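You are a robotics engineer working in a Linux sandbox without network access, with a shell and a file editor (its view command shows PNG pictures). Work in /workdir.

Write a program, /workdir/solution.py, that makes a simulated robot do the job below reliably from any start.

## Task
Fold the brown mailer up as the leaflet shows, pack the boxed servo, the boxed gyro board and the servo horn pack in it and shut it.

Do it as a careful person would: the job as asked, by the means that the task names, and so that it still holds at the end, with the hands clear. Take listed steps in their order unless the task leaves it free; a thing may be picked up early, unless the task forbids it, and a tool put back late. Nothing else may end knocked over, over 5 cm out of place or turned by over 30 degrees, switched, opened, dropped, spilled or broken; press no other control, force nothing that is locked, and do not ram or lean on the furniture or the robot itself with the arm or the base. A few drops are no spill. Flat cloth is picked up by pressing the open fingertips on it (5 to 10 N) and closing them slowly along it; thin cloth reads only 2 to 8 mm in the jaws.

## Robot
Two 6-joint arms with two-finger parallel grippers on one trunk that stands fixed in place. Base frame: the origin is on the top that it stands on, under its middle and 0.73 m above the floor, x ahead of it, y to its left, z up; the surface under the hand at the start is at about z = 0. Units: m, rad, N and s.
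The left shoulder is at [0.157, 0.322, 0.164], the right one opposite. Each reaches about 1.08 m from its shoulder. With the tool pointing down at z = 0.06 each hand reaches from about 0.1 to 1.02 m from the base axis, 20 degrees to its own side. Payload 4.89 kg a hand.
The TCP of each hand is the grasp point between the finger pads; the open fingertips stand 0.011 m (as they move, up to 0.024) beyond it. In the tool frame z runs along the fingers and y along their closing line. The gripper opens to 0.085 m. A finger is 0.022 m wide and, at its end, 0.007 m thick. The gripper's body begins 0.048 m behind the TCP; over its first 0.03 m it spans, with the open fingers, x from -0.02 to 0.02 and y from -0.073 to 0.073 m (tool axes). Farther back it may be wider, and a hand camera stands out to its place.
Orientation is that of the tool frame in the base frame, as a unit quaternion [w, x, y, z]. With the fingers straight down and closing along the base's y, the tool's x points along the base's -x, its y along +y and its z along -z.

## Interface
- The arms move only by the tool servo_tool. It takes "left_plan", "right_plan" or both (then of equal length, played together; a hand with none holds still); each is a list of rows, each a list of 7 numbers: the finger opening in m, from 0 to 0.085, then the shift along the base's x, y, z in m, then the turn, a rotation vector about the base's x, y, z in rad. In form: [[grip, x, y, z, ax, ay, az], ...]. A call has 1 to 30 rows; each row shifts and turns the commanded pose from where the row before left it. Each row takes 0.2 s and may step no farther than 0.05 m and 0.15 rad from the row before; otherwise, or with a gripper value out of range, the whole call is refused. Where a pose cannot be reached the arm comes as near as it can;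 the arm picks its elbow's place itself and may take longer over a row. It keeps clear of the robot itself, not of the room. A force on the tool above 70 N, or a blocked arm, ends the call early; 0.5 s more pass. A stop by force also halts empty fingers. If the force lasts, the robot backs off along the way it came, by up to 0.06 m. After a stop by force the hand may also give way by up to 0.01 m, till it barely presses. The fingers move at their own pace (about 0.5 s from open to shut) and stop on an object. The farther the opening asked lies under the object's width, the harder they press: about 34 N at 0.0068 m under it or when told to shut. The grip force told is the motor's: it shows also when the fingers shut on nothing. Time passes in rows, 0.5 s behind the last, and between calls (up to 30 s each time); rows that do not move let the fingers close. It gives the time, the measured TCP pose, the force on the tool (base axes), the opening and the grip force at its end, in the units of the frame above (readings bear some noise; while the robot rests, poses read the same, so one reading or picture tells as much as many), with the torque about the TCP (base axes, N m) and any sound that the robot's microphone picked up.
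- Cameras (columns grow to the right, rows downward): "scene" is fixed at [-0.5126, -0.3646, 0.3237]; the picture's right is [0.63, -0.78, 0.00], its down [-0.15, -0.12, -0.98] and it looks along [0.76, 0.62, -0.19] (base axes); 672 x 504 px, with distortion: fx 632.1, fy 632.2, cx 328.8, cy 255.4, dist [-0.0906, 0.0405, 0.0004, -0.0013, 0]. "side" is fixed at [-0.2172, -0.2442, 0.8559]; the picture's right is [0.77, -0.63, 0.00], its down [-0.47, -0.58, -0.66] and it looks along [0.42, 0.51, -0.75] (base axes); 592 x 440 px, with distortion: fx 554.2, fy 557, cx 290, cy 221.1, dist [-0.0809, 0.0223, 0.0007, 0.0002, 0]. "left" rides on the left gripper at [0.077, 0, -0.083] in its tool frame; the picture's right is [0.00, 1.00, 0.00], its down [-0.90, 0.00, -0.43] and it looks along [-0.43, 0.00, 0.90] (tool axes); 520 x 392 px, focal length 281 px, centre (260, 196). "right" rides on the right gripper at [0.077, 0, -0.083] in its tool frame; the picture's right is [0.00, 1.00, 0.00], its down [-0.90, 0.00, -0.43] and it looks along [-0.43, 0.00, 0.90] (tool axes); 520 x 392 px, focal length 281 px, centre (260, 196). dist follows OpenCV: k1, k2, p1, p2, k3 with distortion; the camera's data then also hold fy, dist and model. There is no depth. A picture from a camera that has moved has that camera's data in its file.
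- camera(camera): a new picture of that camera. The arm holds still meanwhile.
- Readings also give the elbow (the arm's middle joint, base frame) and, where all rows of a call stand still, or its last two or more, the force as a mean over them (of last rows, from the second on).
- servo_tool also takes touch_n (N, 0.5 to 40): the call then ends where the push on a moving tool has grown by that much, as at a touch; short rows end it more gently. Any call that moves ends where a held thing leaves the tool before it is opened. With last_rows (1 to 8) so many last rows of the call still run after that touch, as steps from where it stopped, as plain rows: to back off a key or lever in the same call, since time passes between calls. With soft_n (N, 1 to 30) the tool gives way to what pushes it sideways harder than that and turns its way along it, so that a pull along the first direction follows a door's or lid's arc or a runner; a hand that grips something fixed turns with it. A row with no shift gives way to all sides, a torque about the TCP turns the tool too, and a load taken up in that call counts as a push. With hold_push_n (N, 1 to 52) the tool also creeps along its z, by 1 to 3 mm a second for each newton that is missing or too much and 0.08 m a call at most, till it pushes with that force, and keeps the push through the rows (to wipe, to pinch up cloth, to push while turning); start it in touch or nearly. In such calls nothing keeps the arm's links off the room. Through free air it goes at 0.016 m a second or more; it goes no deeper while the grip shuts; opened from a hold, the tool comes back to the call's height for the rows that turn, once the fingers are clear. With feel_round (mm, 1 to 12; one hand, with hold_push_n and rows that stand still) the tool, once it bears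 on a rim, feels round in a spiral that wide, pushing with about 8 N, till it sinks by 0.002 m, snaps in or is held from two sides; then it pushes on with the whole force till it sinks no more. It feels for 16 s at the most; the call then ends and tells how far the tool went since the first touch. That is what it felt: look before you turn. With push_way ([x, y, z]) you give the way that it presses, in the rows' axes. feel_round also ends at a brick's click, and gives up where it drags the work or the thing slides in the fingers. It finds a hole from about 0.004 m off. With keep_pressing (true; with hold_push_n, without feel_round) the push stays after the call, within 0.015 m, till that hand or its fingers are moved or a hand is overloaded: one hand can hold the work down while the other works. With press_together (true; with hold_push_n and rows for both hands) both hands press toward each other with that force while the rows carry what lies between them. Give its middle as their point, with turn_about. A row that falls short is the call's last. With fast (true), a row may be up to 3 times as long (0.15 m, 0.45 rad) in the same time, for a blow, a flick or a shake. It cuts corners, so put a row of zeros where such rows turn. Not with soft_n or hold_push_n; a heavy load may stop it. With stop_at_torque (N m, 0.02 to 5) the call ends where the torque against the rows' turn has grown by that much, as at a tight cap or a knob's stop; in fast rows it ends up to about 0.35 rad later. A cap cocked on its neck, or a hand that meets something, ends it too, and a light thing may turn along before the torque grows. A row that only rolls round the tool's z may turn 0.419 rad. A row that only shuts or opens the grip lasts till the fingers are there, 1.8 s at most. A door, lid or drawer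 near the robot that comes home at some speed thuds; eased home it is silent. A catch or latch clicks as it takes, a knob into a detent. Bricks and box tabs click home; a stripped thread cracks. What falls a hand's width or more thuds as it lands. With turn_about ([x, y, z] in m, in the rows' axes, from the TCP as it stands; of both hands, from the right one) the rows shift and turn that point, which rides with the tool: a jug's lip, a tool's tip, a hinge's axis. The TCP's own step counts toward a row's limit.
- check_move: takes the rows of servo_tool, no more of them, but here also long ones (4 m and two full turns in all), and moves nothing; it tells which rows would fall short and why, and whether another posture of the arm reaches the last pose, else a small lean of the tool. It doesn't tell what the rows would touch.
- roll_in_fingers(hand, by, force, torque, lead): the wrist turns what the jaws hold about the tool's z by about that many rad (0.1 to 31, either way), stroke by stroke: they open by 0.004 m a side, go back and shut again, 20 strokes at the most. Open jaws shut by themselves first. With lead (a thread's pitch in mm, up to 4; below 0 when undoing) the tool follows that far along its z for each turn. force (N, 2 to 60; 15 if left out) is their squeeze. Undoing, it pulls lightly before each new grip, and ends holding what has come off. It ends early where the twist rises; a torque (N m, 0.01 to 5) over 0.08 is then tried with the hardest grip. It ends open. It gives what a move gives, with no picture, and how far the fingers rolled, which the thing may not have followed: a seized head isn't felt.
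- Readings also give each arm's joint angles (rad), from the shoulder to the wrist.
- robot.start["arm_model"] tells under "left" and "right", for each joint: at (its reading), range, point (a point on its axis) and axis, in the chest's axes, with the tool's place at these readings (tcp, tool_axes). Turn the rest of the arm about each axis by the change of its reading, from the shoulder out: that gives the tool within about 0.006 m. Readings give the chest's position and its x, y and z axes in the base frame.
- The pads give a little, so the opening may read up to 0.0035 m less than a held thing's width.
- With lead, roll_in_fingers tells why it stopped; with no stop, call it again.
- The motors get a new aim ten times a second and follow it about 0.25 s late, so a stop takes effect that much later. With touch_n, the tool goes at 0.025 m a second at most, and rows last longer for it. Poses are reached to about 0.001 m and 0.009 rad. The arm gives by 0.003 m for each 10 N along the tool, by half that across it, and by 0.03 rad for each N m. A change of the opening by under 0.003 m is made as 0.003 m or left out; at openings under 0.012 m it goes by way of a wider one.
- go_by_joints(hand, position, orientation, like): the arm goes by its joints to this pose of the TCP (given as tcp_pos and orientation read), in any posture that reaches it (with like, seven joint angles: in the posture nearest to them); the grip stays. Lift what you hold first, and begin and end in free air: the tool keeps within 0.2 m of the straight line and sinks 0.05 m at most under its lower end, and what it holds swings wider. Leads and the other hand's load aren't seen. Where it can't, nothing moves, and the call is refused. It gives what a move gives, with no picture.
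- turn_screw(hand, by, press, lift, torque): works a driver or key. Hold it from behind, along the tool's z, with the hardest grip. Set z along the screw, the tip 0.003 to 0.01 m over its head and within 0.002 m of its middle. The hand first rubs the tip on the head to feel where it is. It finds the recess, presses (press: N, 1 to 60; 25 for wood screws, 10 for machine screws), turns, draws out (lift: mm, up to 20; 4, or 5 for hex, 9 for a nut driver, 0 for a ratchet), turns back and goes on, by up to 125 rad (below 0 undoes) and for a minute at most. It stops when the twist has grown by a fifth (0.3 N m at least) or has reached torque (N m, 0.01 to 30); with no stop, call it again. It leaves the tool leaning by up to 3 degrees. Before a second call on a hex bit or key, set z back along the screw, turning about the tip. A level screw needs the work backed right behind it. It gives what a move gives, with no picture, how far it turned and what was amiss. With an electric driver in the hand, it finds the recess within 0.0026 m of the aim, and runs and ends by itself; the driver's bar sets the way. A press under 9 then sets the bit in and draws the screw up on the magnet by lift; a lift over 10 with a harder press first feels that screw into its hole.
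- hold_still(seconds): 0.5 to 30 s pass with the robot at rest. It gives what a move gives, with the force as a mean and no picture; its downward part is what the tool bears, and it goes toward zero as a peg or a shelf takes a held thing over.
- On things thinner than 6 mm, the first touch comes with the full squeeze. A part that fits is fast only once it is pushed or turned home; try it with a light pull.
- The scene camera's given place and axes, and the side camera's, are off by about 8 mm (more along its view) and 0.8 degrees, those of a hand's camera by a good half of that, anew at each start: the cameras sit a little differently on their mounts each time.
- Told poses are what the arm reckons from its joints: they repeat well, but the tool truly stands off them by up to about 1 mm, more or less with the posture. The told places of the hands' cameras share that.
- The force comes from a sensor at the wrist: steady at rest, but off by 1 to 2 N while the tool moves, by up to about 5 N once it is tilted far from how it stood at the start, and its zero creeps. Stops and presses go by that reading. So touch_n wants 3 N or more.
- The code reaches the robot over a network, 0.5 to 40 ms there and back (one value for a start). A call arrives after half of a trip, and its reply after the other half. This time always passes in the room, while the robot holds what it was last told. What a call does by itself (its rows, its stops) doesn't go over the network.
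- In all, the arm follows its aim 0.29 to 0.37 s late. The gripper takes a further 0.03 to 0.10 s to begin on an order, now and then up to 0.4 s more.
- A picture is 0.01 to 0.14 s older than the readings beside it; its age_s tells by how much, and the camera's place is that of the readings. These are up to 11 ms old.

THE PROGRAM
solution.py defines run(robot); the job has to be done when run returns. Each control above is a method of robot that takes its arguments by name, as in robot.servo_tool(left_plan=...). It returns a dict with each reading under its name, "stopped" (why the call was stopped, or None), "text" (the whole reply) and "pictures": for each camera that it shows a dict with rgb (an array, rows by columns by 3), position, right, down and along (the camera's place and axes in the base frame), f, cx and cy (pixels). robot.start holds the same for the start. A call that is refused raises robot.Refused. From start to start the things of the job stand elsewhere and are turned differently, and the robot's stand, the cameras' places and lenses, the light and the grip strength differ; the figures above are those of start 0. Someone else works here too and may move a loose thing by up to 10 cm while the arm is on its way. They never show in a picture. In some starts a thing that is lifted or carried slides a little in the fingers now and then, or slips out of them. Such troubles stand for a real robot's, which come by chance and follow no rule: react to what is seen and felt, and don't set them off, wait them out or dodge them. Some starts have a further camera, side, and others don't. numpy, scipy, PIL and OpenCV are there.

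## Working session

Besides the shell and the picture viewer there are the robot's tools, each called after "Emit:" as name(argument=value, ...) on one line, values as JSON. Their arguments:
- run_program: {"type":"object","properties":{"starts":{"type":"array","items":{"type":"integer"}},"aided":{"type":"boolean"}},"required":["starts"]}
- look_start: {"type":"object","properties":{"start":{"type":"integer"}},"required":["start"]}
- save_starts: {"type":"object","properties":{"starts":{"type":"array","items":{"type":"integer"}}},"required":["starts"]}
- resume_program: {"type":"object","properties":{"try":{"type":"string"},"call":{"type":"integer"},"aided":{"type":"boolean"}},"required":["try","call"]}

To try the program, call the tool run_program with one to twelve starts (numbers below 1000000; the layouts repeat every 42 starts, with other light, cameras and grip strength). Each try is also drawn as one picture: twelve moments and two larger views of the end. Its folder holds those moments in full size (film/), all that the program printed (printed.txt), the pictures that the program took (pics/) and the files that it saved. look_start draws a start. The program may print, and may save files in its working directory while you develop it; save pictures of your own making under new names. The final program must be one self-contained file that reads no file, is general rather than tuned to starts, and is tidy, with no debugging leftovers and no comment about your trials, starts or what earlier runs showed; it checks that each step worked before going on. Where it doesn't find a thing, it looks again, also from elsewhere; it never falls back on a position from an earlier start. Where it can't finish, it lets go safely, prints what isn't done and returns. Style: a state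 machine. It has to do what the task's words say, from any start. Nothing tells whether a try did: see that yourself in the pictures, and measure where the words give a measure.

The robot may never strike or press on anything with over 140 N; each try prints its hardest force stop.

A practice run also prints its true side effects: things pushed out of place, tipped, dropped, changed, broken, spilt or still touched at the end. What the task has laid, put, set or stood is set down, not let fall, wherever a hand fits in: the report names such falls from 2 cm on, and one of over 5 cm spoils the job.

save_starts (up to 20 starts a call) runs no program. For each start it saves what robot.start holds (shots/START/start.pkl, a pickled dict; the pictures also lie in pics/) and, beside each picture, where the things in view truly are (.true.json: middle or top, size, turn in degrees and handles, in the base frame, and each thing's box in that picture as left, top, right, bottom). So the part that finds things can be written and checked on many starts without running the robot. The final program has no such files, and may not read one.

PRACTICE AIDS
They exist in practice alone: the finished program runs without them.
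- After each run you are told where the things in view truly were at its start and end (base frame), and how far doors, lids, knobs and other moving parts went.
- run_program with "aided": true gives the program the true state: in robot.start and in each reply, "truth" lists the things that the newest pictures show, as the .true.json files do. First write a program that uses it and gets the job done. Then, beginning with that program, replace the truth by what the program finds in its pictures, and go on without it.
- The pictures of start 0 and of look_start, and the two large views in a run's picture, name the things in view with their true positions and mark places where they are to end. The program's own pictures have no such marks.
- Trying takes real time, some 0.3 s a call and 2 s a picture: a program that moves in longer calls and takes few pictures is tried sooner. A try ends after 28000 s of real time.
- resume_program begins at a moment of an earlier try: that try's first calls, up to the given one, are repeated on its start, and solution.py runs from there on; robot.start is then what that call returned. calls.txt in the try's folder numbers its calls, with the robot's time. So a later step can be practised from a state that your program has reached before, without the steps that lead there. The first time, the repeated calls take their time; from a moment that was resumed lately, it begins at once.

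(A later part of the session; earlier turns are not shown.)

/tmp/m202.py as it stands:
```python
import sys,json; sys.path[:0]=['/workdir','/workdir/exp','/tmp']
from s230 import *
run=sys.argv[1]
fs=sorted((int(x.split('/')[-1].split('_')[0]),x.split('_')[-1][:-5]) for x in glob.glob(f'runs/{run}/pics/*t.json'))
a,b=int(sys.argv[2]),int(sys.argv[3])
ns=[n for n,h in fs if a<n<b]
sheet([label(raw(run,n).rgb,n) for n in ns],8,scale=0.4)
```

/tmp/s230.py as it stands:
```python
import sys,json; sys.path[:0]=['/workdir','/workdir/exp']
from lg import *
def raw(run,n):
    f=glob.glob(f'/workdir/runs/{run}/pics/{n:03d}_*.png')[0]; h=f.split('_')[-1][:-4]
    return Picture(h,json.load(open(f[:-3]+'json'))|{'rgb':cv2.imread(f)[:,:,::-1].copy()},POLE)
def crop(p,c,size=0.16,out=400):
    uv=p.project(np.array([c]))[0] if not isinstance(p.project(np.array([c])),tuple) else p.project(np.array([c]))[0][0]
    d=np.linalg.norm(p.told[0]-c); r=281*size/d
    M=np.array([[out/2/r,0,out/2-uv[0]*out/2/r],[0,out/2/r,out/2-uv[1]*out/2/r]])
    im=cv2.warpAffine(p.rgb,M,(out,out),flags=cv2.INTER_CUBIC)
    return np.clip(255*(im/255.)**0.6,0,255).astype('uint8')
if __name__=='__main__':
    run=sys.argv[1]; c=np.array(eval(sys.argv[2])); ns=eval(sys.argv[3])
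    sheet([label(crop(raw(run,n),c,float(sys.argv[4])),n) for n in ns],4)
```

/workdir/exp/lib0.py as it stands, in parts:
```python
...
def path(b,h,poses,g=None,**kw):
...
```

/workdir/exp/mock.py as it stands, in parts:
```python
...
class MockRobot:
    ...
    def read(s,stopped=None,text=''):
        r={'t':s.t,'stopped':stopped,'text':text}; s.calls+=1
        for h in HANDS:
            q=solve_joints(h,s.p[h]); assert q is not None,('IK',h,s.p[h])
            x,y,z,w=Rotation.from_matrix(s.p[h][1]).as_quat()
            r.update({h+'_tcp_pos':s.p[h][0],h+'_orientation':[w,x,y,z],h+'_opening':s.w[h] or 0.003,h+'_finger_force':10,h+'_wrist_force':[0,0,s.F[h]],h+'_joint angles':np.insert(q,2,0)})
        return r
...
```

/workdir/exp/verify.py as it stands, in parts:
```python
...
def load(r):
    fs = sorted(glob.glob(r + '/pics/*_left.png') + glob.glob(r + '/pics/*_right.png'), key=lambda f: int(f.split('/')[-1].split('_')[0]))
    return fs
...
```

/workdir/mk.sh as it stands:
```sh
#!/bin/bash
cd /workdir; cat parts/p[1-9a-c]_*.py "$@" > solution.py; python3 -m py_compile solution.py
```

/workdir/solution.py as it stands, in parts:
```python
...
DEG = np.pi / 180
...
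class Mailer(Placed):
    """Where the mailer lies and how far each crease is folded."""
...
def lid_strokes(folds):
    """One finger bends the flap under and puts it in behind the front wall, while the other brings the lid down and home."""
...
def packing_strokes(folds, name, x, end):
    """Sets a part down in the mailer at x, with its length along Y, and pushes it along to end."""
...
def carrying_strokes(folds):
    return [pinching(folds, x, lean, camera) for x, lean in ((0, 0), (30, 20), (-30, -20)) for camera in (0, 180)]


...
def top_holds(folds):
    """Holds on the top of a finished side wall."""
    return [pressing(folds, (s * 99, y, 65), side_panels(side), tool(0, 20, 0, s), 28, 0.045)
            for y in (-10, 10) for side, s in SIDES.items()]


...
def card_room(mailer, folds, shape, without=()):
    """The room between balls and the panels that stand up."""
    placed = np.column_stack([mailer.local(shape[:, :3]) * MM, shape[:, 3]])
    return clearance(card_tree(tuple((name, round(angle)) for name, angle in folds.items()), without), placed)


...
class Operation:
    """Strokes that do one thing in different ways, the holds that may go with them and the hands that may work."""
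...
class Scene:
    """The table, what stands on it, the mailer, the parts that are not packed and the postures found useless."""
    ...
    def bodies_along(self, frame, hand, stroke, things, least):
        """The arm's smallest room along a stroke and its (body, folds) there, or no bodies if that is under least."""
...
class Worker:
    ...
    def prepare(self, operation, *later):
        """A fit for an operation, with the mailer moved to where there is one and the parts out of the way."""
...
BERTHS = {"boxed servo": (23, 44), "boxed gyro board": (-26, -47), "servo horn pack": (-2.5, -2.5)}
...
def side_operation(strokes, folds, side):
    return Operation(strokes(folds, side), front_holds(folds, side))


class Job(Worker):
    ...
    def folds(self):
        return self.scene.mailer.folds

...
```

```bash
cd /workdir && ps aux | grep mock | head -5; ls -lt /tmp/mock_*.txt | head -5; ps aux --sort=-%cpu | head -6 | cut -c1-160; for i in 32 34 24; do [ /tmp/mock_$i.txt -nt solution.py ] && tail -3 /tmp/mock_$i.txt; done
```

```text
agent    17053  0.0  0.0   4320  2660 ?        S    05:16   0:00 grep mock
-rw-r--r-- 1 agent agent    0 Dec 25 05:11 /tmp/mock_all.txt
-rw-r--r-- 1 agent agent  701 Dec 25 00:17 /tmp/mock_6.txt
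-rw-r--r-- 1 agent agent  643 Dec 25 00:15 /tmp/mock_38.txt
-rw-r--r-- 1 agent agent  630 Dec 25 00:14 /tmp/mock_30.txt
-rw-r--r-- 1 agent agent  688 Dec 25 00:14 /tmp/mock_26.txt
USER       PID %CPU %MEM    VSZ   RSS TTY      STAT START   TIME COMMAND
root     15278  0.9  0.0      0     0 ?        I    03:32   0:59 [kdamond.0]
root         1  0.5  0.3  67508 15264 ?        S<Ll Dec24   7:39 /process_api --firecracker-init --addr 0.0.0.0:2024 --max-ws-buffer-size 32768 --block-local-co
```

```bash
cd /workdir && sleep 45; cat /tmp/mock_all.txt; which py-spy; for i in 3 32 34 24; do [ /tmp/mock_$i.txt -nt solution.py ] && cat /tmp/mock_$i.txt | tr '\n' ';' ; done; python3 -m pyflakes solution.py 2>/dev/null | head; diff <(cat exp/solution_073.py) solution.py | grep -c '^[<>]'
```

```text
3 cpu 301 sim 1196 calls 426 pics 53 push 5 park 5 carry 9 | The mailer is packed and shut. {}
search;place_blank;  parked  pack (0.48,-0.36,11) 2s;  parked board (0.16,-0.64,312) 2s;place_blank;place_blank;place_blank;place_blank;raise_front;  [l1 14 (0.20,-0.22,189)];raise_back;  parked  pack (0.52,-0.60,11) 1s;  carried (0.20,-0.16,225) 11s;  [r0 10 (0.20,-0.16,225)];raise_back;  carried (0.20,-0.12,240) 5s;  [r0 13 (0.20,-0.12,240)];press_back;  [r0 13 (0.20,-0.12,240)];fold_ear left back;  carried (0.28,-0.16,300) 44s;  [l0 9 (0.28,-0.16,300)];fold_ear right back;  carried (0.40,-0.36,270) 37s;  parked  pack (0.48,-0.68,11) 1s;  [r3 11 (0.40,-0.36,270)];fold_ear left front;  [l3 2 (0.40,-0.36,270)];fold_ear right front;  [r3 10 (0.40,-0.36,270)];lift_side left;  carried (0.44,-0.36,285) 16s;  [l0 11 (0.44,-0.36,285)];roll_side left;  [l0 12 (0.44,-0.36,285)];lift_side right;  [r0 14 (0.44,-0.36,285)];roll_side right;  [r0 8 (0.44,-0.36,285)];pack boxed servo;  parked servo (0.28,0.48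,212) 2s;pack boxed servo;  carried (0.44,-0.36,270) 3s;  [l0 11 (0.44,-0.36,270)];pack boxed gyro board;  [r0 14 (0.44,-0.36,270)];pack servo horn pack;  [r0 14 (0.44,-0.36,270)];fold_wing left;  carried (0.40,-0.36,300) 5s;  [l0 14 (0.40,-0.36,300)];fold_wing right;  carried (0.40,-0.32,270) 3s;  [r0 14 (0.40,-0.32,270)];bend_flap;  carried (0.40,-0.20,195) 64s;  [r2 9 (0.40,-0.20,195)];shut_lid;  [r0 10 (0.40,-0.20,195)];The mailer is packed and shut.;60which: no py-spy in (/usr/local/sbin:/usr/local/bin:/usr/sbin:/usr/bin:/sbin:/bin)
```

```bash
cd /workdir && cat /tmp/mock_all.txt; pkill -f exp/mock.py; ./mk.sh; python3 -c "import ast;ast.parse(open('solution.py').read())"; diff exp/solution_073.py solution.py | grep '^>' | cut -c1-170
```

```text
3 cpu 301 sim 1196 calls 426 pics 53 push 5 park 5 carry 9 | The mailer is packed and shut. {}
>             "sill": (np.hypot(np.maximum(SILL_EDGE - self.whole[:, 0], 0), self.whole[:, 2] - np.clip(self.whole[:, 2], *SILL_HEIGHTS))
>                      - self.whole[:, 3]).min() - 0.004,
> # The wall ahead may have a window, whose sill juts out.
> SILL_EDGE, SILL_HEIGHTS = 0.645, (0.12, 0.158)
> @lru_cache(maxsize=None)
> def outward_swing(hand, pan):
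>     """The balls that a shoulder's housing passes through as the arm turns outward to this pan."""
>     return np.vstack([Body(hand, [angle, *RESTS[0][1:]], WIDE_OPEN).upper[5:10] for angle in np.arange(pan, RESTS[0][0] + 0.01, 0.1)])
> 
> 
>         if (pan := round(chain[0][0][0], 1)) < RESTS[0][0]:
>             swing = outward_swing(hand, pan)
>             if min(clearance(things, swing), card_room(frame, stroke.folds, swing)) < 0.012 + min(least, 0.0):
>                 return -1.0, []
>     def variant(self, mailer, fixed=()):
>         """The same scene with the mailer at another place, or with some parts as fixed obstacles."""
>         scene = Scene((self.low, self.high), np.vstack([self.obstacles, *(part.cloud() for part in fixed)]), mailer)
>         scene.parts, scene.barred = self.parts, self.barred
>     def jammed(self):
>         """The parts that no hand can take."""
>         return [part for part in self.parts.values() if not self.fit_grasp(part, any_grasps(part.name, part.stance))]
> 
>     def plan_move(self, operations, jammed, least_way):
>         """A carry, clear of the jammed parts, to a place that suits as many of the operations as can be, or else frees the parts."""
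>         scene, spots = self.variant(self.mailer, jammed), np.vstack([FAR_AWAY, *(part.cloud() for part in jammed)])[:, :2]
>         carrying = Operation(carrying_strokes(self.mailer.folds))
>         for count in range(len(operations), -1, -1):
>             stations = (station for station in scene.stations([carrying, *operations[:count]], self.mailer, 0.012)
>                         if station.apart(self.mailer) >= least_way and cdist(station.cloud()[:, :2], spots).min() > 0.06
>                         and (count or not self.variant(station).jammed()))
>                 if plan := scene.plan_carry(self.mailer, station):
>         jammed = scene.jammed()
>         plan = scene.plan_move(operations, jammed, 0.07 * elsewhere)
> # The back wall's angle that will do for rolling a side, by the rightings it has had; after the last, it gets no time to sag.
> UPRIGHT = (87, 86, 84.5)
>                 upright = folds["back"] > (*UPRIGHT, 0)[self.rightings] and not is_rolled(folds, side)
>         if self.folds["back"] > (88, 86, 80)[min(count, 3) - 1]:
>         if self.rightings < len(UPRIGHT):
>             self.look({"back": 87.0}, ["back", side + " wing"])
>             if scene.parts[name] in scene.jammed():
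>                 self.carry([], elsewhere=True)
>             else:
>                 self.park(name)
```

Emit:
run_program(starts=[284,272,255,286,276,257])

```text
start 284: the program ran to its end; ended at 2805 s after 790 calls; force stops 1, the hardest at 70 N; side effects: none; picture: runs/074_start284/film.png
truly, at the start (base frame, m): brown mailer middle [0.013, 0.213, 0.002], turned -81.0 degrees; boxed servo middle [0.261, 0.444, 0.01], turned -115.0 degrees; brown mailer inside top [0.017, 0.214, 0.003], turned -81.0 degrees; boxed gyro board middle [0.294, 0.072, 0.009], turned 2.0 degrees; servo horn pack middle [0.222, -0.069, 0.009], turned 97.0 degrees; mailer leaflet middle [0.461, 0.086, 0.133], turned -89.0 degrees; light switch rocker middle [0.684, 0.4, 0.463], turned to 7.0 degrees (shut -7.0, open 7.0); brown mailer tuck flap middle [0.267, 0.256, 0.002], turned to -0.0 degrees (shut 90.0, open 0.0); brown mailer left lid wing middle [0.168, 0.346, 0.002], turned to 0.0 degrees (shut 90.0, open 0.0); brown mailer right lid wing middle [0.203, 0.138, 0.002], turned to 0.0 degrees (shut 90.0, open 0.0); brown mailer lid middle [0.185, 0.242, 0.002], turned to -0.0 degrees (shut 90.0, open 0.0); brown mailer right back ear middle [0.118, 0.114, 0.002], turned to 0.0 degrees (shut 90.0, open 0.0); brown mailer left back ear middle [0.08, 0.341, 0.002], turned to 0.0 degrees (shut 90.0, open 0.0)
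truly, at the end (base frame, m): brown mailer middle [0.199, -0.161, 0.002], turned -45.0 degrees; boxed servo middle [0.261, 0.444, 0.01], turned -115.0 degrees; brown mailer inside top [0.202, -0.158, 0.003], turned -45.0 degrees; boxed gyro board middle [0.521, 0.48, 0.009], turned 2.0 degrees; servo horn pack middle [0.281, -0.719, 0.009], turned 99.0 degrees; light switch rocker middle [0.684, 0.4, 0.463], turned to 7.0 degrees (shut -7.0, open 7.0); brown mailer tuck flap middle [0.226, -0.134, 0.195], turned to 43.2 degrees (shut 90.0, open 0.0)
truly, parts that move: light switch rocker turns from -7 (shut) to 7 (open) degrees: 7 at the start, 7 to 7 on the way, 7 at the end; brown mailer tuck flap turns from 90 (shut) to 0 (open) degrees: -0 at the start, -0 to 78.6 on the way, 43.2 at the end; brown mailer left lid wing turns from 90 (shut) to 0 (open) degrees: 0 at the start, -0.1 to 1 on the way, 0.7 at the end; brown mailer right lid wing turns from 90 (shut) to 0 (open) degrees: 0 at the start, 0 to 0.1 on the way, 0 at the end; brown mailer lid turns from 90 (shut) to 0 (open) degrees: -0 at the start, -0.7 to 12.9 on the way, -0.2 at the end; brown mailer right back ear turns from 90 (shut) to 0 (open) degrees: 0 at the start, -37.6 to 155.7 on the way, 89.5 at the end; brown mailer left back ear turns from 90 (shut) to 0 (open) degrees: 0 at the start, -37.6 to 159.7 on the way, 89.5 at the end; brown mailer left inner wall turns from 90 (shut) to 0 (open) degrees: 0 at the start, 0 to 111 on the way, 94.5 at the end
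search
place_blank
place_blank
place_blank
place_blank
place_blank
place_blank
place_blank
place_blank
place_blank
raise_front
raise_back
raise_back
raise_back
press_back
fold_ear left back
fold_ear left front
fold_ear right back
  the servo horn pack is not in the fingers
recover
seek servo horn pack
fold_ear right back
  the servo horn pack has slipped out
recover
seek servo horn pack
fold_ear right back
fold_ear right front
lift_side left
right_back left
roll_side left
lift_side right
roll_side right
pack boxed servo
  the arms have no room
recover
pack boxed servo
  the arms have no room
recover
shift_mailer
pack boxed servo
  the arms have no room
recover
shift_mailer
pack boxed servo
  the arms have no room
recover
shift_mailer
pack boxed servo
  the arms have no room
recover
shift_mailer
pack boxed servo
  the arms have no room
recover
shift_mailer
The mailer is not finished: the step 'pack boxed servo' does not work. Done so far: back, left wall, right wall.

start 272: the program ran to its end; ended at 2044 s after 608 calls; force stops 0; side effects: none; picture: runs/074_start272/film.png
truly, at the start (base frame, m): brown mailer middle [0.273, -0.339, 0.002], turned 113.0 degrees; boxed servo middle [0.251, -0.571, 0.01], turned -2.0 degrees; brown mailer inside top [0.269, -0.34, 0.003], turned 113.0 degrees; boxed gyro board middle [0.125, -0.029, 0.009], turned 72.0 degrees; servo horn pack middle [0.048, -0.206, 0.009], turned 113.0 degrees; brown mailer right front ear middle [0.309, -0.199, 0.002], turned to -0.0 degrees (shut 90.0, open 0.0); brown mailer front wall middle [0.354, -0.305, 0.002], turned to 0.0 degrees (shut 90.0, open 0.0); brown mailer left inner wall middle [0.347, -0.518, 0.002], turned to 0.0 degrees (shut 90.0, open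 0.0); brown mailer right inner wall middle [0.198, -0.16, 0.002], turned to 0.0 degrees (shut 90.0, open 0.0); brown mailer right wall top middle [0.212, -0.191, 0.002], turned to 0.0 degrees (shut 90.0, open 0.0); brown mailer right outer wall middle [0.225, -0.223, 0.002], turned to -0.0 degrees (shut 90.0, open 0.0); brown mailer left wall top middle [0.334, -0.486, 0.002], turned to 0.0 degrees (shut 90.0, open 0.0); brown mailer left back ear middle [0.237, -0.478, 0.002], turned to 0.0 degrees (shut 90.0, open 0.0); brown mailer left lid wing middle [0.152, -0.503, 0.002], turned to 0.0 degrees (shut 90.0, open 0.0); brown mailer left outer wall middle [0.321, -0.454, 0.002], turned to -0.0 degrees (shut 90.0, open 0.0)
truly, at the end (base frame, m): brown mailer middle [0.361, 0.0, 0.002], turned -105.0 degrees; boxed servo middle [0.346, -0.045, 0.013], turned 164.0 degrees; brown mailer inside top [0.365, -0.001, 0.003], turned -105.0 degrees; boxed gyro board middle [0.375, 0.049, 0.012], turned 163.0 degrees; servo horn pack middle [0.359, 0.004, 0.012], turned 166.0 degrees
truly, parts that move: brown mailer right front ear turns from 90 (shut) to 0 (open) degrees: -0 at the start, -11.2 to 155.7 on the way, 89.6 at the end; brown mailer front wall turns from 90 (shut) to 0 (open) degrees: 0 at the start, 0 to 140.3 on the way, 89.5 at the end; brown mailer left inner wall turns from 90 (shut) to 0 (open) degrees: 0 at the start, 0 to 101.3 on the way, 92 at the end; brown mailer right inner wall turns from 90 (shut) to 0 (open) degrees: 0 at the start, 0 to 110.6 on the way, 92.8 at the end; brown mailer right wall top turns from 90 (shut) to 0 (open) degrees: 0 at the start, -1.6 to 88.3 on the way, 86.5 at the end; brown mailer right outer wall turns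 from 90 (shut) to 0 (open) degrees: -0 at the start, -4.4 to 90.4 on the way, 89.6 at the end; brown mailer left wall top turns from 90 (shut) to 0 (open) degrees: 0 at the start, -4.7 to 87.5 on the way, 87.3 at the end; brown mailer left back ear turns from 90 (shut) to 0 (open) degrees: 0 at the start, -36.8 to 155.4 on the way, 89.5 at the end
search
place_blank
  the servo horn pack lies out of this grasp's reach
recover
place_blank
  the servo horn pack is not in the fingers
recover
seek servo horn pack
place_blank
raise_front
raise_back
  the mailer does not look as it should
recover
raise_back
  the mailer does not look as it should
recover
raise_back
  the mailer does not look as it should
recover
raise_back
press_back
fold_ear left back
fold_ear left front
fold_ear right back
fold_ear right front
lift_side right
right_back right
roll_side right
lift_side left
roll_side left
pack boxed servo
pack boxed gyro board
pack servo horn pack
fold_wing right
fold_wing left
bend_flap
shut_lid
The mailer is packed and shut.

start 255: the program ran to its end; ended at 2372 s after 704 calls; force stops 0; side effects: none; picture: runs/074_start255/film.png
truly, at the start (base frame, m): brown mailer middle [0.068, 0.2, 0.002], turned -87.0 degrees; boxed servo middle [0.208, 0.425, 0.01], turned 121.0 degrees; brown mailer inside top [0.072, 0.2, 0.003], turned -87.0 degrees; boxed gyro board middle [0.004, -0.085, 0.009], turned -3.0 degrees; servo horn pack middle [0.266, 0.006, 0.009], turned 7.0 degrees; mailer leaflet middle [0.472, 0.178, 0.133], turned -88.0 degrees; light switch rocker middle [0.684, 0.4, 0.463], turned to 7.0 degrees (shut -7.0, open 7.0); door lever middle [0.722, 0.811, 0.291], turned to -0.0 degrees (shut 0.0, open 40.0); brown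 mailer right lid wing middle [0.248, 0.104, 0.002], turned to 0.0 degrees (shut 90.0, open 0.0); brown mailer tuck flap middle [0.325, 0.213, 0.002], turned to -0.0 degrees (shut 90.0, open 0.0); brown mailer lid middle [0.242, 0.209, 0.002], turned to -0.0 degrees (shut 90.0, open 0.0); brown mailer right back ear middle [0.161, 0.09, 0.002], turned to 0.0 degrees (shut 90.0, open 0.0)
truly, at the end (base frame, m): brown mailer middle [0.4, -0.28, 0.002], turned 135.0 degrees; boxed servo middle [0.277, 0.479, 0.01], turned -140.0 degrees; brown mailer inside top [0.397, -0.283, 0.003], turned 135.0 degrees; boxed gyro board middle [0.401, -0.64, 0.009], turned -13.0 degrees; servo horn pack middle [0.518, -0.6, 0.009], turned 6.0 degrees; light switch rocker middle [0.684, 0.4, 0.463], turned to 7.0 degrees (shut -7.0, open 7.0); brown mailer tuck flap middle [0.372, -0.308, 0.197], turned to 37.3 degrees (shut 90.0, open 0.0); brown mailer lid middle [0.36, -0.32, 0.12], turned to -0.1 degrees (shut 90.0, open 0.0); brown mailer left lid wing middle [0.434, -0.394, 0.12], turned to 0.5 degrees (shut 90.0, open 0.0); brown mailer right lid wing middle [0.285, -0.245, 0.12], turned to -0.4 degrees (shut 90.0, open 0.0)
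truly, parts that move: light switch rocker turns from -7 (shut) to 7 (open) degrees: 7 at the start, 7 to 7 on the way, 7 at the end; door lever turns from 0 (shut) to 40 (open) degrees: -0 at the start, -0 to -0 on the way, -0 at the end; brown mailer right lid wing turns from 90 (shut) to 0 (open) degrees: 0 at the start, -5.9 to 0 on the way, -0.4 at the end; brown mailer tuck flap turns from 90 (shut) to 0 (open) degrees: -0 at the start, -0 to 67.7 on the way, 37.3 at the end; brown mailer lid turns from 90 (shut) to 0 (open) degrees: -0 at the start, -0.6 to 13.7 on the way, -0.1 at the end; brown mailer right back ear turns from 90 (shut) to 0 (open) degrees: 0 at the start, -45.2 to 156 on the way, 89.5 at the end; brown mailer right inner wall turns from 90 (shut) to 0 (open) degrees: 0 at the start, 0 to 110.3 on the way, 86.9 at the end; brown mailer right wall top turns from 90 (shut) to 0 (open) degrees: 0 at the start, 0 to 94 on the way, 92.4 at the end
search
place_blank
  the boxed gyro board has slipped out
recover
seek boxed gyro board
place_blank
place_blank
place_blank
place_blank
place_blank
place_blank
place_blank
raise_front
raise_back
raise_back
raise_back
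press_back
fold_ear left back
fold_ear left front
fold_ear right back
fold_ear right front
lift_side left
right_back left
roll_side left
lift_side right
roll_side right
pack boxed servo
pack boxed servo
  the arms have no room
recover
pack boxed servo
  the arms have no room
recover
shift_mailer
pack boxed servo
  the arms have no room
recover
shift_mailer
pack boxed servo
  the arms have no room
recover
shift_mailer
pack boxed servo
  the arms have no room
recover
shift_mailer
pack boxed servo
  the arms have no room
recover
shift_mailer
The mailer is not finished: the step 'pack boxed servo' does not work. Done so far: back, left wall, right wall.

start 286: the program ran to its end; ended at 2011 s after 651 calls; force stops 0; side effects: none; picture: runs/074_start286/film.png
truly, at the start (base frame, m): brown mailer middle [0.079, 0.163, 0.002], turned -77.0 degrees; boxed servo middle [0.235, 0.434, 0.01], turned 17.0 degrees; brown mailer inside top [0.083, 0.164, 0.003], turned -77.0 degrees; boxed gyro board middle [0.348, 0.008, 0.009], turned -145.0 degrees; servo horn pack middle [0.231, -0.141, 0.009], turned -134.0 degrees; brown mailer right lid wing middle [0.273, 0.101, 0.002], turned to 0.0 degrees (shut 90.0, open 0.0); mailer leaflet middle [0.563, 0.236, 0.133], turned -75.0 degrees; brown mailer tuck flap middle [0.329, 0.222, 0.002], turned to -0.0 degrees (shut 90.0, open 0.0); brown mailer right back ear middle [0.19, 0.071, 0.002], turned to 0.0 degrees (shut 90.0, open 0.0); brown mailer lid middle [0.249, 0.203, 0.002], turned to -0.0 degrees (shut 90.0, open 0.0); door lever middle [0.772, 0.761, 0.291], turned to -0.0 degrees (shut 0.0, open 40.0); brown mailer back wall middle [0.165, 0.184, 0.002], turned to -0.0 degrees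 (shut 90.0, open 0.0); brown mailer right inner wall middle [0.123, -0.026, 0.002], turned to 0.0 degrees (shut 90.0, open 0.0); brown mailer right wall top middle [0.116, 0.008, 0.002], turned to 0.0 degrees (shut 90.0, open 0.0); brown mailer right outer wall middle [0.108, 0.042, 0.002], turned to -0.0 degrees (shut 90.0, open 0.0); brown mailer left lid wing middle [0.225, 0.306, 0.002], turned to 0.0 degrees (shut 90.0, open 0.0)
truly, at the end (base frame, m): brown mailer middle [0.362, -0.04, 0.002], turned -75.0 degrees; brown mailer inside top [0.366, -0.039, 0.003], turned -75.0 degrees; boxed gyro board middle [0.348, 0.007, 0.012], turned 13.0 degrees; servo horn pack middle [0.358, -0.04, 0.012], turned 16.0 degrees; light switch rocker middle [0.734, 0.35, 0.463], turned to 7.0 degrees (shut -7.0, open 7.0)
truly, parts that move: brown mailer right lid wing turns from 90 (shut) to 0 (open) degrees: 0 at the start, 0 to 157.4 on the way, 92.6 at the end; brown mailer tuck flap turns from 90 (shut) to 0 (open) degrees: -0 at the start, -0 to 114.1 on the way, 88.1 at the end; brown mailer right back ear turns from 90 (shut) to 0 (open) degrees: 0 at the start, -43.1 to 153 on the way, 89.5 at the end; brown mailer lid turns from 90 (shut) to 0 (open) degrees: -0 at the start, -10.9 to 91.5 on the way, 91.5 at the end; door lever turns from 0 (shut) to 40 (open) degrees: -0 at the start, -0 to -0 on the way, -0 at the end; brown mailer back wall turns from 90 (shut) to 0 (open) degrees: -0 at the start, -0.1 to 152.3 on the way, 90.9 at the end; brown mailer right inner wall turns from 90 (shut) to 0 (open) degrees: 0 at the start, 0 to 109.9 on the way, 94.6 at the end; brown mailer right wall top turns from 90 (shut) to 0 (open) degrees: 0 at the start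, 0 to 85.6 on the way, 84.7 at the end
search
place_blank
place_blank
place_blank
place_blank
raise_front
raise_back
raise_back
press_back
fold_ear right back
fold_ear right front
fold_ear left back
  there is no free way for the right hand
recover
fold_ear left back
  there is no free way for the right hand
recover
shift_mailer
fold_ear left back
fold_ear left front
lift_side right
right_back right
right_back right
roll_side right
lift_side left
roll_side left
pack boxed servo
pack boxed gyro board
pack servo horn pack
fold_wing right
fold_wing left
bend_flap
shut_lid
The mailer is packed and shut.

start 276: the program ran to its end; ended at 2907 s after 801 calls; force stops 2, the hardest at 70 N; side effects: none; picture: runs/074_start276/film.png
truly, at the start (base frame, m): brown mailer middle [0.04, 0.225, 0.002], turned -77.0 degrees; boxed servo middle [0.316, 0.412, 0.01], turned 167.0 degrees; brown mailer inside top [0.044, 0.226, 0.003], turned -77.0 degrees; boxed gyro board middle [0.25, 0.076, 0.009], turned -117.0 degrees; servo horn pack middle [0.217, -0.062, 0.009], turned 133.0 degrees; mailer leaflet middle [0.534, 0.141, 0.133], turned -81.0 degrees; brown mailer left lid wing middle [0.186, 0.367, 0.002], turned to 0.0 degrees (shut 90.0, open 0.0); brown mailer tuck flap middle [0.29, 0.283, 0.002], turned to -0.0 degrees (shut 90.0, open 0.0); brown mailer lid middle [0.21, 0.265, 0.002], turned to -0.0 degrees (shut 90.0, open 0.0); brown mailer right lid wing middle [0.234, 0.162, 0.002], turned to 0.0 degrees (shut 90.0, open 0.0); brown mailer left back ear middle [0.098, 0.356, 0.002], turned to 0.0 degrees (shut 90.0, open 0.0)
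truly, at the end (base frame, m): brown mailer middle [0.281, -0.081, 0.002], turned 90.0 degrees; boxed servo middle [0.284, -0.034, 0.013], turned 180.0 degrees; servo horn pack middle [0.284, -0.085, 0.012], turned 180.0 degrees
truly, parts that move: brown mailer left lid wing turns from 90 (shut) to 0 (open) degrees: 0 at the start, 0 to 160.4 on the way, 94.4 at the end; brown mailer tuck flap turns from 90 (shut) to 0 (open) degrees: -0 at the start, -0.2 to 115.4 on the way, 88.3 at the end; brown mailer lid turns from 90 (shut) to 0 (open) degrees: -0 at the start, -12.6 to 91.4 on the way, 91.3 at the end; brown mailer right lid wing turns from 90 (shut) to 0 (open) degrees: 0 at the start, 0 to 160.4 on the way, 94.6 at the end; brown mailer left back ear turns from 90 (shut) to 0 (open) degrees: 0 at the start, -29.9 to 158.7 on the way, 89.5 at the end; brown mailer left inner wall turns from 90 (shut) to 0 (open) degrees: 0 at the start, 0 to 108.9 on the way, 95 at the end; brown mailer left wall top turns from 90 (shut) to 0 (open) degrees: 0 at the start, 0 to 89.1 on the way, 84.3 at the end; brown mailer left outer wall turns from 90 (shut) to 0 (open) degrees: -0 at the start, -0 to 90.5 on the way, 89.6 at the end
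search
place_blank
place_blank
place_blank
place_blank
place_blank
place_blank
place_blank
place_blank
place_blank
place_blank
place_blank
place_blank
raise_front
raise_back
  the arms have no room
recover
raise_back
  the servo horn pack has slipped out
recover
seek servo horn pack
raise_back
  the servo horn pack has slipped out
recover
seek servo horn pack
raise_back
raise_back
press_back
fold_ear right back
fold_ear right front
fold_ear left back
  the right hand was stopped
recover
fold_ear left back
  the right hand was stopped
recover
fold_ear left back
fold_ear left front
lift_side left
right_back left
roll_side left
lift_side right
roll_side right
pack boxed servo
pack boxed servo
  the boxed servo has slipped out
recover
seek boxed servo
pack boxed servo
pack boxed gyro board
pack servo horn pack
fold_wing right
fold_wing left
bend_flap
shut_lid
The mailer is packed and shut.

start 257: the program ran to its end; ended at 1940 s after 632 calls; force stops 0; side effects: none; picture: runs/074_start257/film.png
truly, at the start (base frame, m): brown mailer middle [0.306, -0.417, 0.002], turned 89.0 degrees; boxed servo middle [0.163, -0.7, 0.01], turned -158.0 degrees; brown mailer inside top [0.302, -0.417, 0.003], turned 89.0 degrees; boxed gyro board middle [0.141, -0.17, 0.009], turned -89.0 degrees; servo horn pack middle [0.035, -0.258, 0.009], turned 115.0 degrees; brown mailer right inner wall middle [0.31, -0.223, 0.002], turned to 0.0 degrees (shut 90.0, open 0.0); brown mailer left inner wall middle [0.302, -0.611, 0.002], turned to 0.0 degrees (shut 90.0, open 0.0); brown mailer right wall top middle [0.309, -0.257, 0.002], turned to 0.0 degrees (shut 90.0, open 0.0); brown mailer right front ear middle [0.395, -0.304, 0.002], turned to -0.0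 degrees (shut 90.0, open 0.0); brown mailer left wall top middle [0.303, -0.577, 0.002], turned to 0.0 degrees (shut 90.0, open 0.0); brown mailer left back ear middle [0.217, -0.53, 0.002], turned to 0.0 degrees (shut 90.0, open 0.0); brown mailer right outer wall middle [0.308, -0.292, 0.002], turned to -0.0 degrees (shut 90.0, open 0.0); brown mailer left lid wing middle [0.129, -0.519, 0.002], turned to 0.0 degrees (shut 90.0, open 0.0); brown mailer left outer wall middle [0.303, -0.542, 0.002], turned to -0.0 degrees (shut 90.0, open 0.0)
truly, at the end (base frame, m): brown mailer middle [0.278, -0.04, 0.002], turned -43.0 degrees; boxed servo middle [0.31, -0.076, 0.013], turned -134.0 degrees; brown mailer inside top [0.281, -0.037, 0.003], turned -43.0 degrees; boxed gyro board middle [0.239, -0.007, 0.012], turned -136.0 degrees
truly, parts that move: brown mailer right inner wall turns from 90 (shut) to 0 (open) degrees: 0 at the start, -0.1 to 109.4 on the way, 90 at the end; brown mailer left inner wall turns from 90 (shut) to 0 (open) degrees: 0 at the start, 0 to 109.6 on the way, 92.9 at the end; brown mailer right wall top turns from 90 (shut) to 0 (open) degrees: 0 at the start, 0 to 90.9 on the way, 89.4 at the end; brown mailer right front ear turns from 90 (shut) to 0 (open) degrees: -0 at the start, -16.7 to 158.9 on the way, 89.5 at the end; brown mailer left wall top turns from 90 (shut) to 0 (open) degrees: 0 at the start, 0 to 87.9 on the way, 86.4 at the end; brown mailer left back ear turns from 90 (shut) to 0 (open) degrees: 0 at the start, -57.8 to 158 on the way, 89.5 at the end; brown mailer right outer wall turns from 90 (shut) to 0 (open) degrees: -0 at the start, -0.2 to 90.4 on the way, 89.6 at the end; brown mailer left lid wing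 turns from 90 (shut) to 0 (open) degrees: 0 at the start, 0 to 157.5 on the way, 92.5 at the end
search
place_blank
  there is no free way for the left hand
recover
place_blank
place_blank
raise_front
raise_back
raise_back
press_back
press_back
fold_ear right back
fold_ear right front
fold_ear left back
fold_ear left front
lift_side right
right_back right
roll_side right
lift_side left
roll_side left
pack boxed servo
pack boxed gyro board
pack servo horn pack
fold_wing right
fold_wing left
bend_flap
shut_lid
The mailer is packed and shut.
```

```bash
cd /workdir && cat > /tmp/y.py <<'EOF'
import sys; sys.path[:0]=['/workdir','/workdir/exp']
from lg import *
import solution as S
b,o,m,p=pickle.load(open('/tmp/s200.pkl','rb')); name='boxed servo'
for flap in (0,20,30,42):
    f=m[2]|{'flap':flap,'lid':0}; out=[]
    for x,y,a in [(0.2,-0.16,-45),(0.4,-0.28,135),(0.32,-0.32,120),(0.36,-0.32,270),(0.4,-0.36,270),(0.28,-0.12,90),(0.24,-0.08,270),(0.28,-0.16,285),(0.28,-0.16,105)]:
        sc=Scene(b,o,Mailer((x,y),a*DEG,f)); op=Operation(packing_strokes(f,name,*BERTHS[name]),hands=['left'])
        fit=sc.fit(sc.mailer,op); c=sc.fit(sc.mailer,Operation(carrying_strokes(f))); out.append((fit and round(fit.room,3),c and round(c.room,3)))
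    print(flap,out,flush=True)
EOF
OMP_NUM_THREADS=1 timeout 40 python3 /tmp/y.py; python3 /tmp/m202.py 074_start255 215 330; cp v/tmp.jpg v/a255.jpg
```

```text
0 [(None, 0.014), (None, 0.014), (0.014, 0.014), (0.006, 0.014), (0.008, 0.014), (0.008, 0.014), (0.008, 0.014), (None, 0.014), (0.014, 0.013)]
20 [(None, 0.014), (None, 0.014), (0.014, 0.014), (0.003, 0.014), (0.005, 0.014), (0.005, 0.014), (0.005, 0.014), (None, 0.014), (0.014, 0.013)]
30 [(0.002, 0.014), (None, 0.014), (0.007, 0.014), (0.005, 0.014), (0.006, 0.014), (0.007, 0.014), (0.005, 0.014), (None, 0.014), (0.007, 0.013)]
42 [(None, 0.014), (None, 0.014), (None, 0.014), (None, 0.014), (None, 0.014), (None, 0.014), (None, 0.014), (None, 0.014), (None, 0.013)]
```

View /workdir/v/a255.jpg

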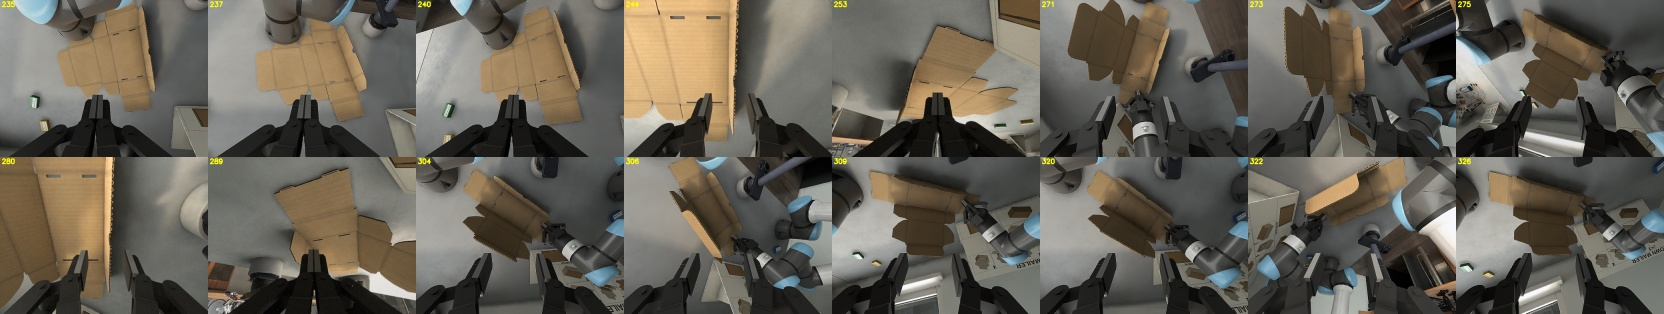

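```bash
cd /workdir && cp solution.py exp/solution_074.py && python3 - <<'EOF'
import sys; sys.path.insert(0,'exp'); from ed import sub
sub('a','''        fit = self.prepare(Operation(packing_strokes(self.folds, name, *BERTHS[name]), hands=hands))
''','''        folds = self.folds | {"flap": min(self.folds["flap"], YIELDING_FLAP)}
        fit = self.prepare(Operation(packing_strokes(folds, name, *BERTHS[name]), hands=hands))
''')
sub('a','''TABS = 2
''','''TABS = 2
# A flap that hangs over the mailer by more than this may be brushed by the packing wrist.
YIELDING_FLAP = 12.0
''')
EOF
./mk.sh; cat > /tmp/y.py <<'EOF'
import sys; sys.path[:0]=['/workdir','/workdir/exp']
from lg import *
b,o,m,p=pickle.load(open('/tmp/s200.pkl','rb')); name='boxed servo'
P=[(0.32,-0.32,120),(0.36,-0.32,270),(0.4,-0.36,300),(0.28,-0.12,90),(0.24,-0.08,270),(0.28,-0.16,105),(0.4,-0.2,195)]
for flap in (0,42):
    f=m[2]|{'flap':flap,'lid':0}; g=f|{'left wing':93,'right wing':93}
    ops={'pack':Operation(packing_strokes(f|{'flap':min(flap,YIELDING_FLAP)},name,*BERTHS[name]),hands=['left']),'wl':side_operation(wing_strokes,f,'left'),'wr':side_operation(wing_strokes,f,'right'),'lid':Operation(lid_strokes(g),top_holds(g))}
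    for k,op in ops.items():
        out=[]
        for x,y,a in P:
            sc=Scene(b,o,Mailer((x,y),a*DEG,f)); fit=sc.fit(sc.mailer,op); out.append(fit and round(fit.room,3))
            if k=='pack' and fit: out[-1]=(out[-1],round(min(card_room(sc.mailer,f,B.arm) for B,_ in sc.bodies_along(sc.mailer,'left',fit.stroke,sc.things,0)[1]),3))
        print(flap,k,out,flush=True)
EOF
OMP_NUM_THREADS=1 timeout 30 python3 /tmp/y.py; timeout 20 python3 exp/verify.py 074
```

```text
0 pack [(0.014, 0.044), (0.006, 0.018), None, (0.008, 0.02), (0.008, 0.02), (0.014, 0.039), None]
0 wl [None, None, None, None, 0.012, None, None]
0 wr [None, 0.007, None, None, None, None, None]
0 lid [None, None, None, 0.008, 0.014, 0.013, None]
42 pack [(0.014, 0.009), (0.004, 0.009), None, (0.005, 0.009), (0.005, 0.009), (0.014, 0.009), None]
42 wl [None, None, None, None, 0.012, None, None]
42 wr [None, 0.007, None, None, None, None, None]
42 lid [None, None, None, 0.008, 0.014, 0.013, None]
```

View /workdir/v/tmp.jpg

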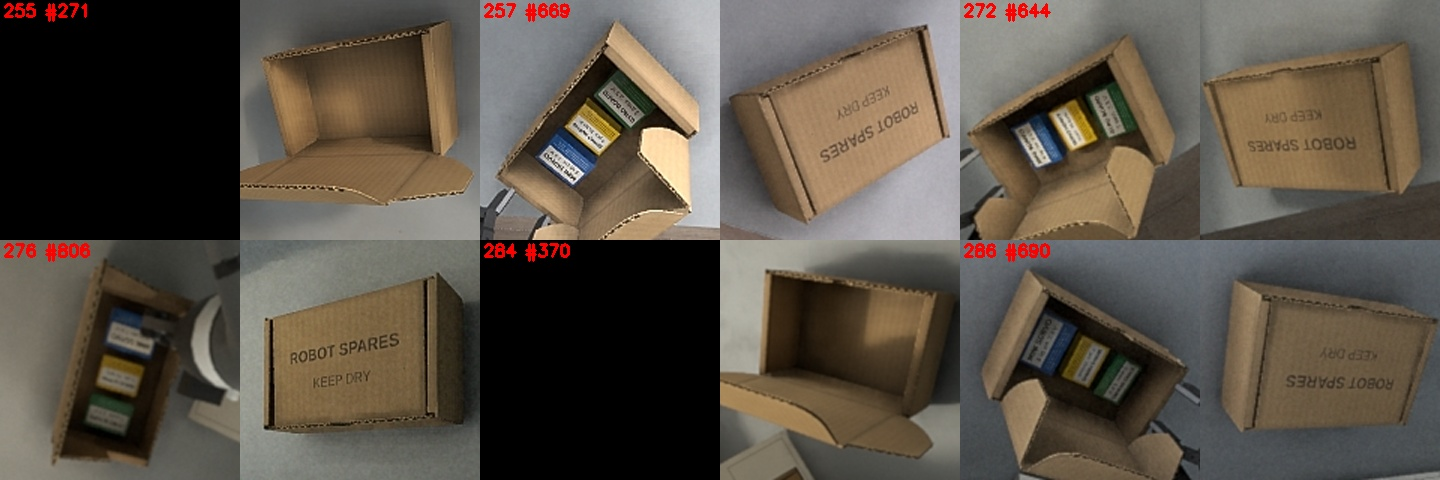

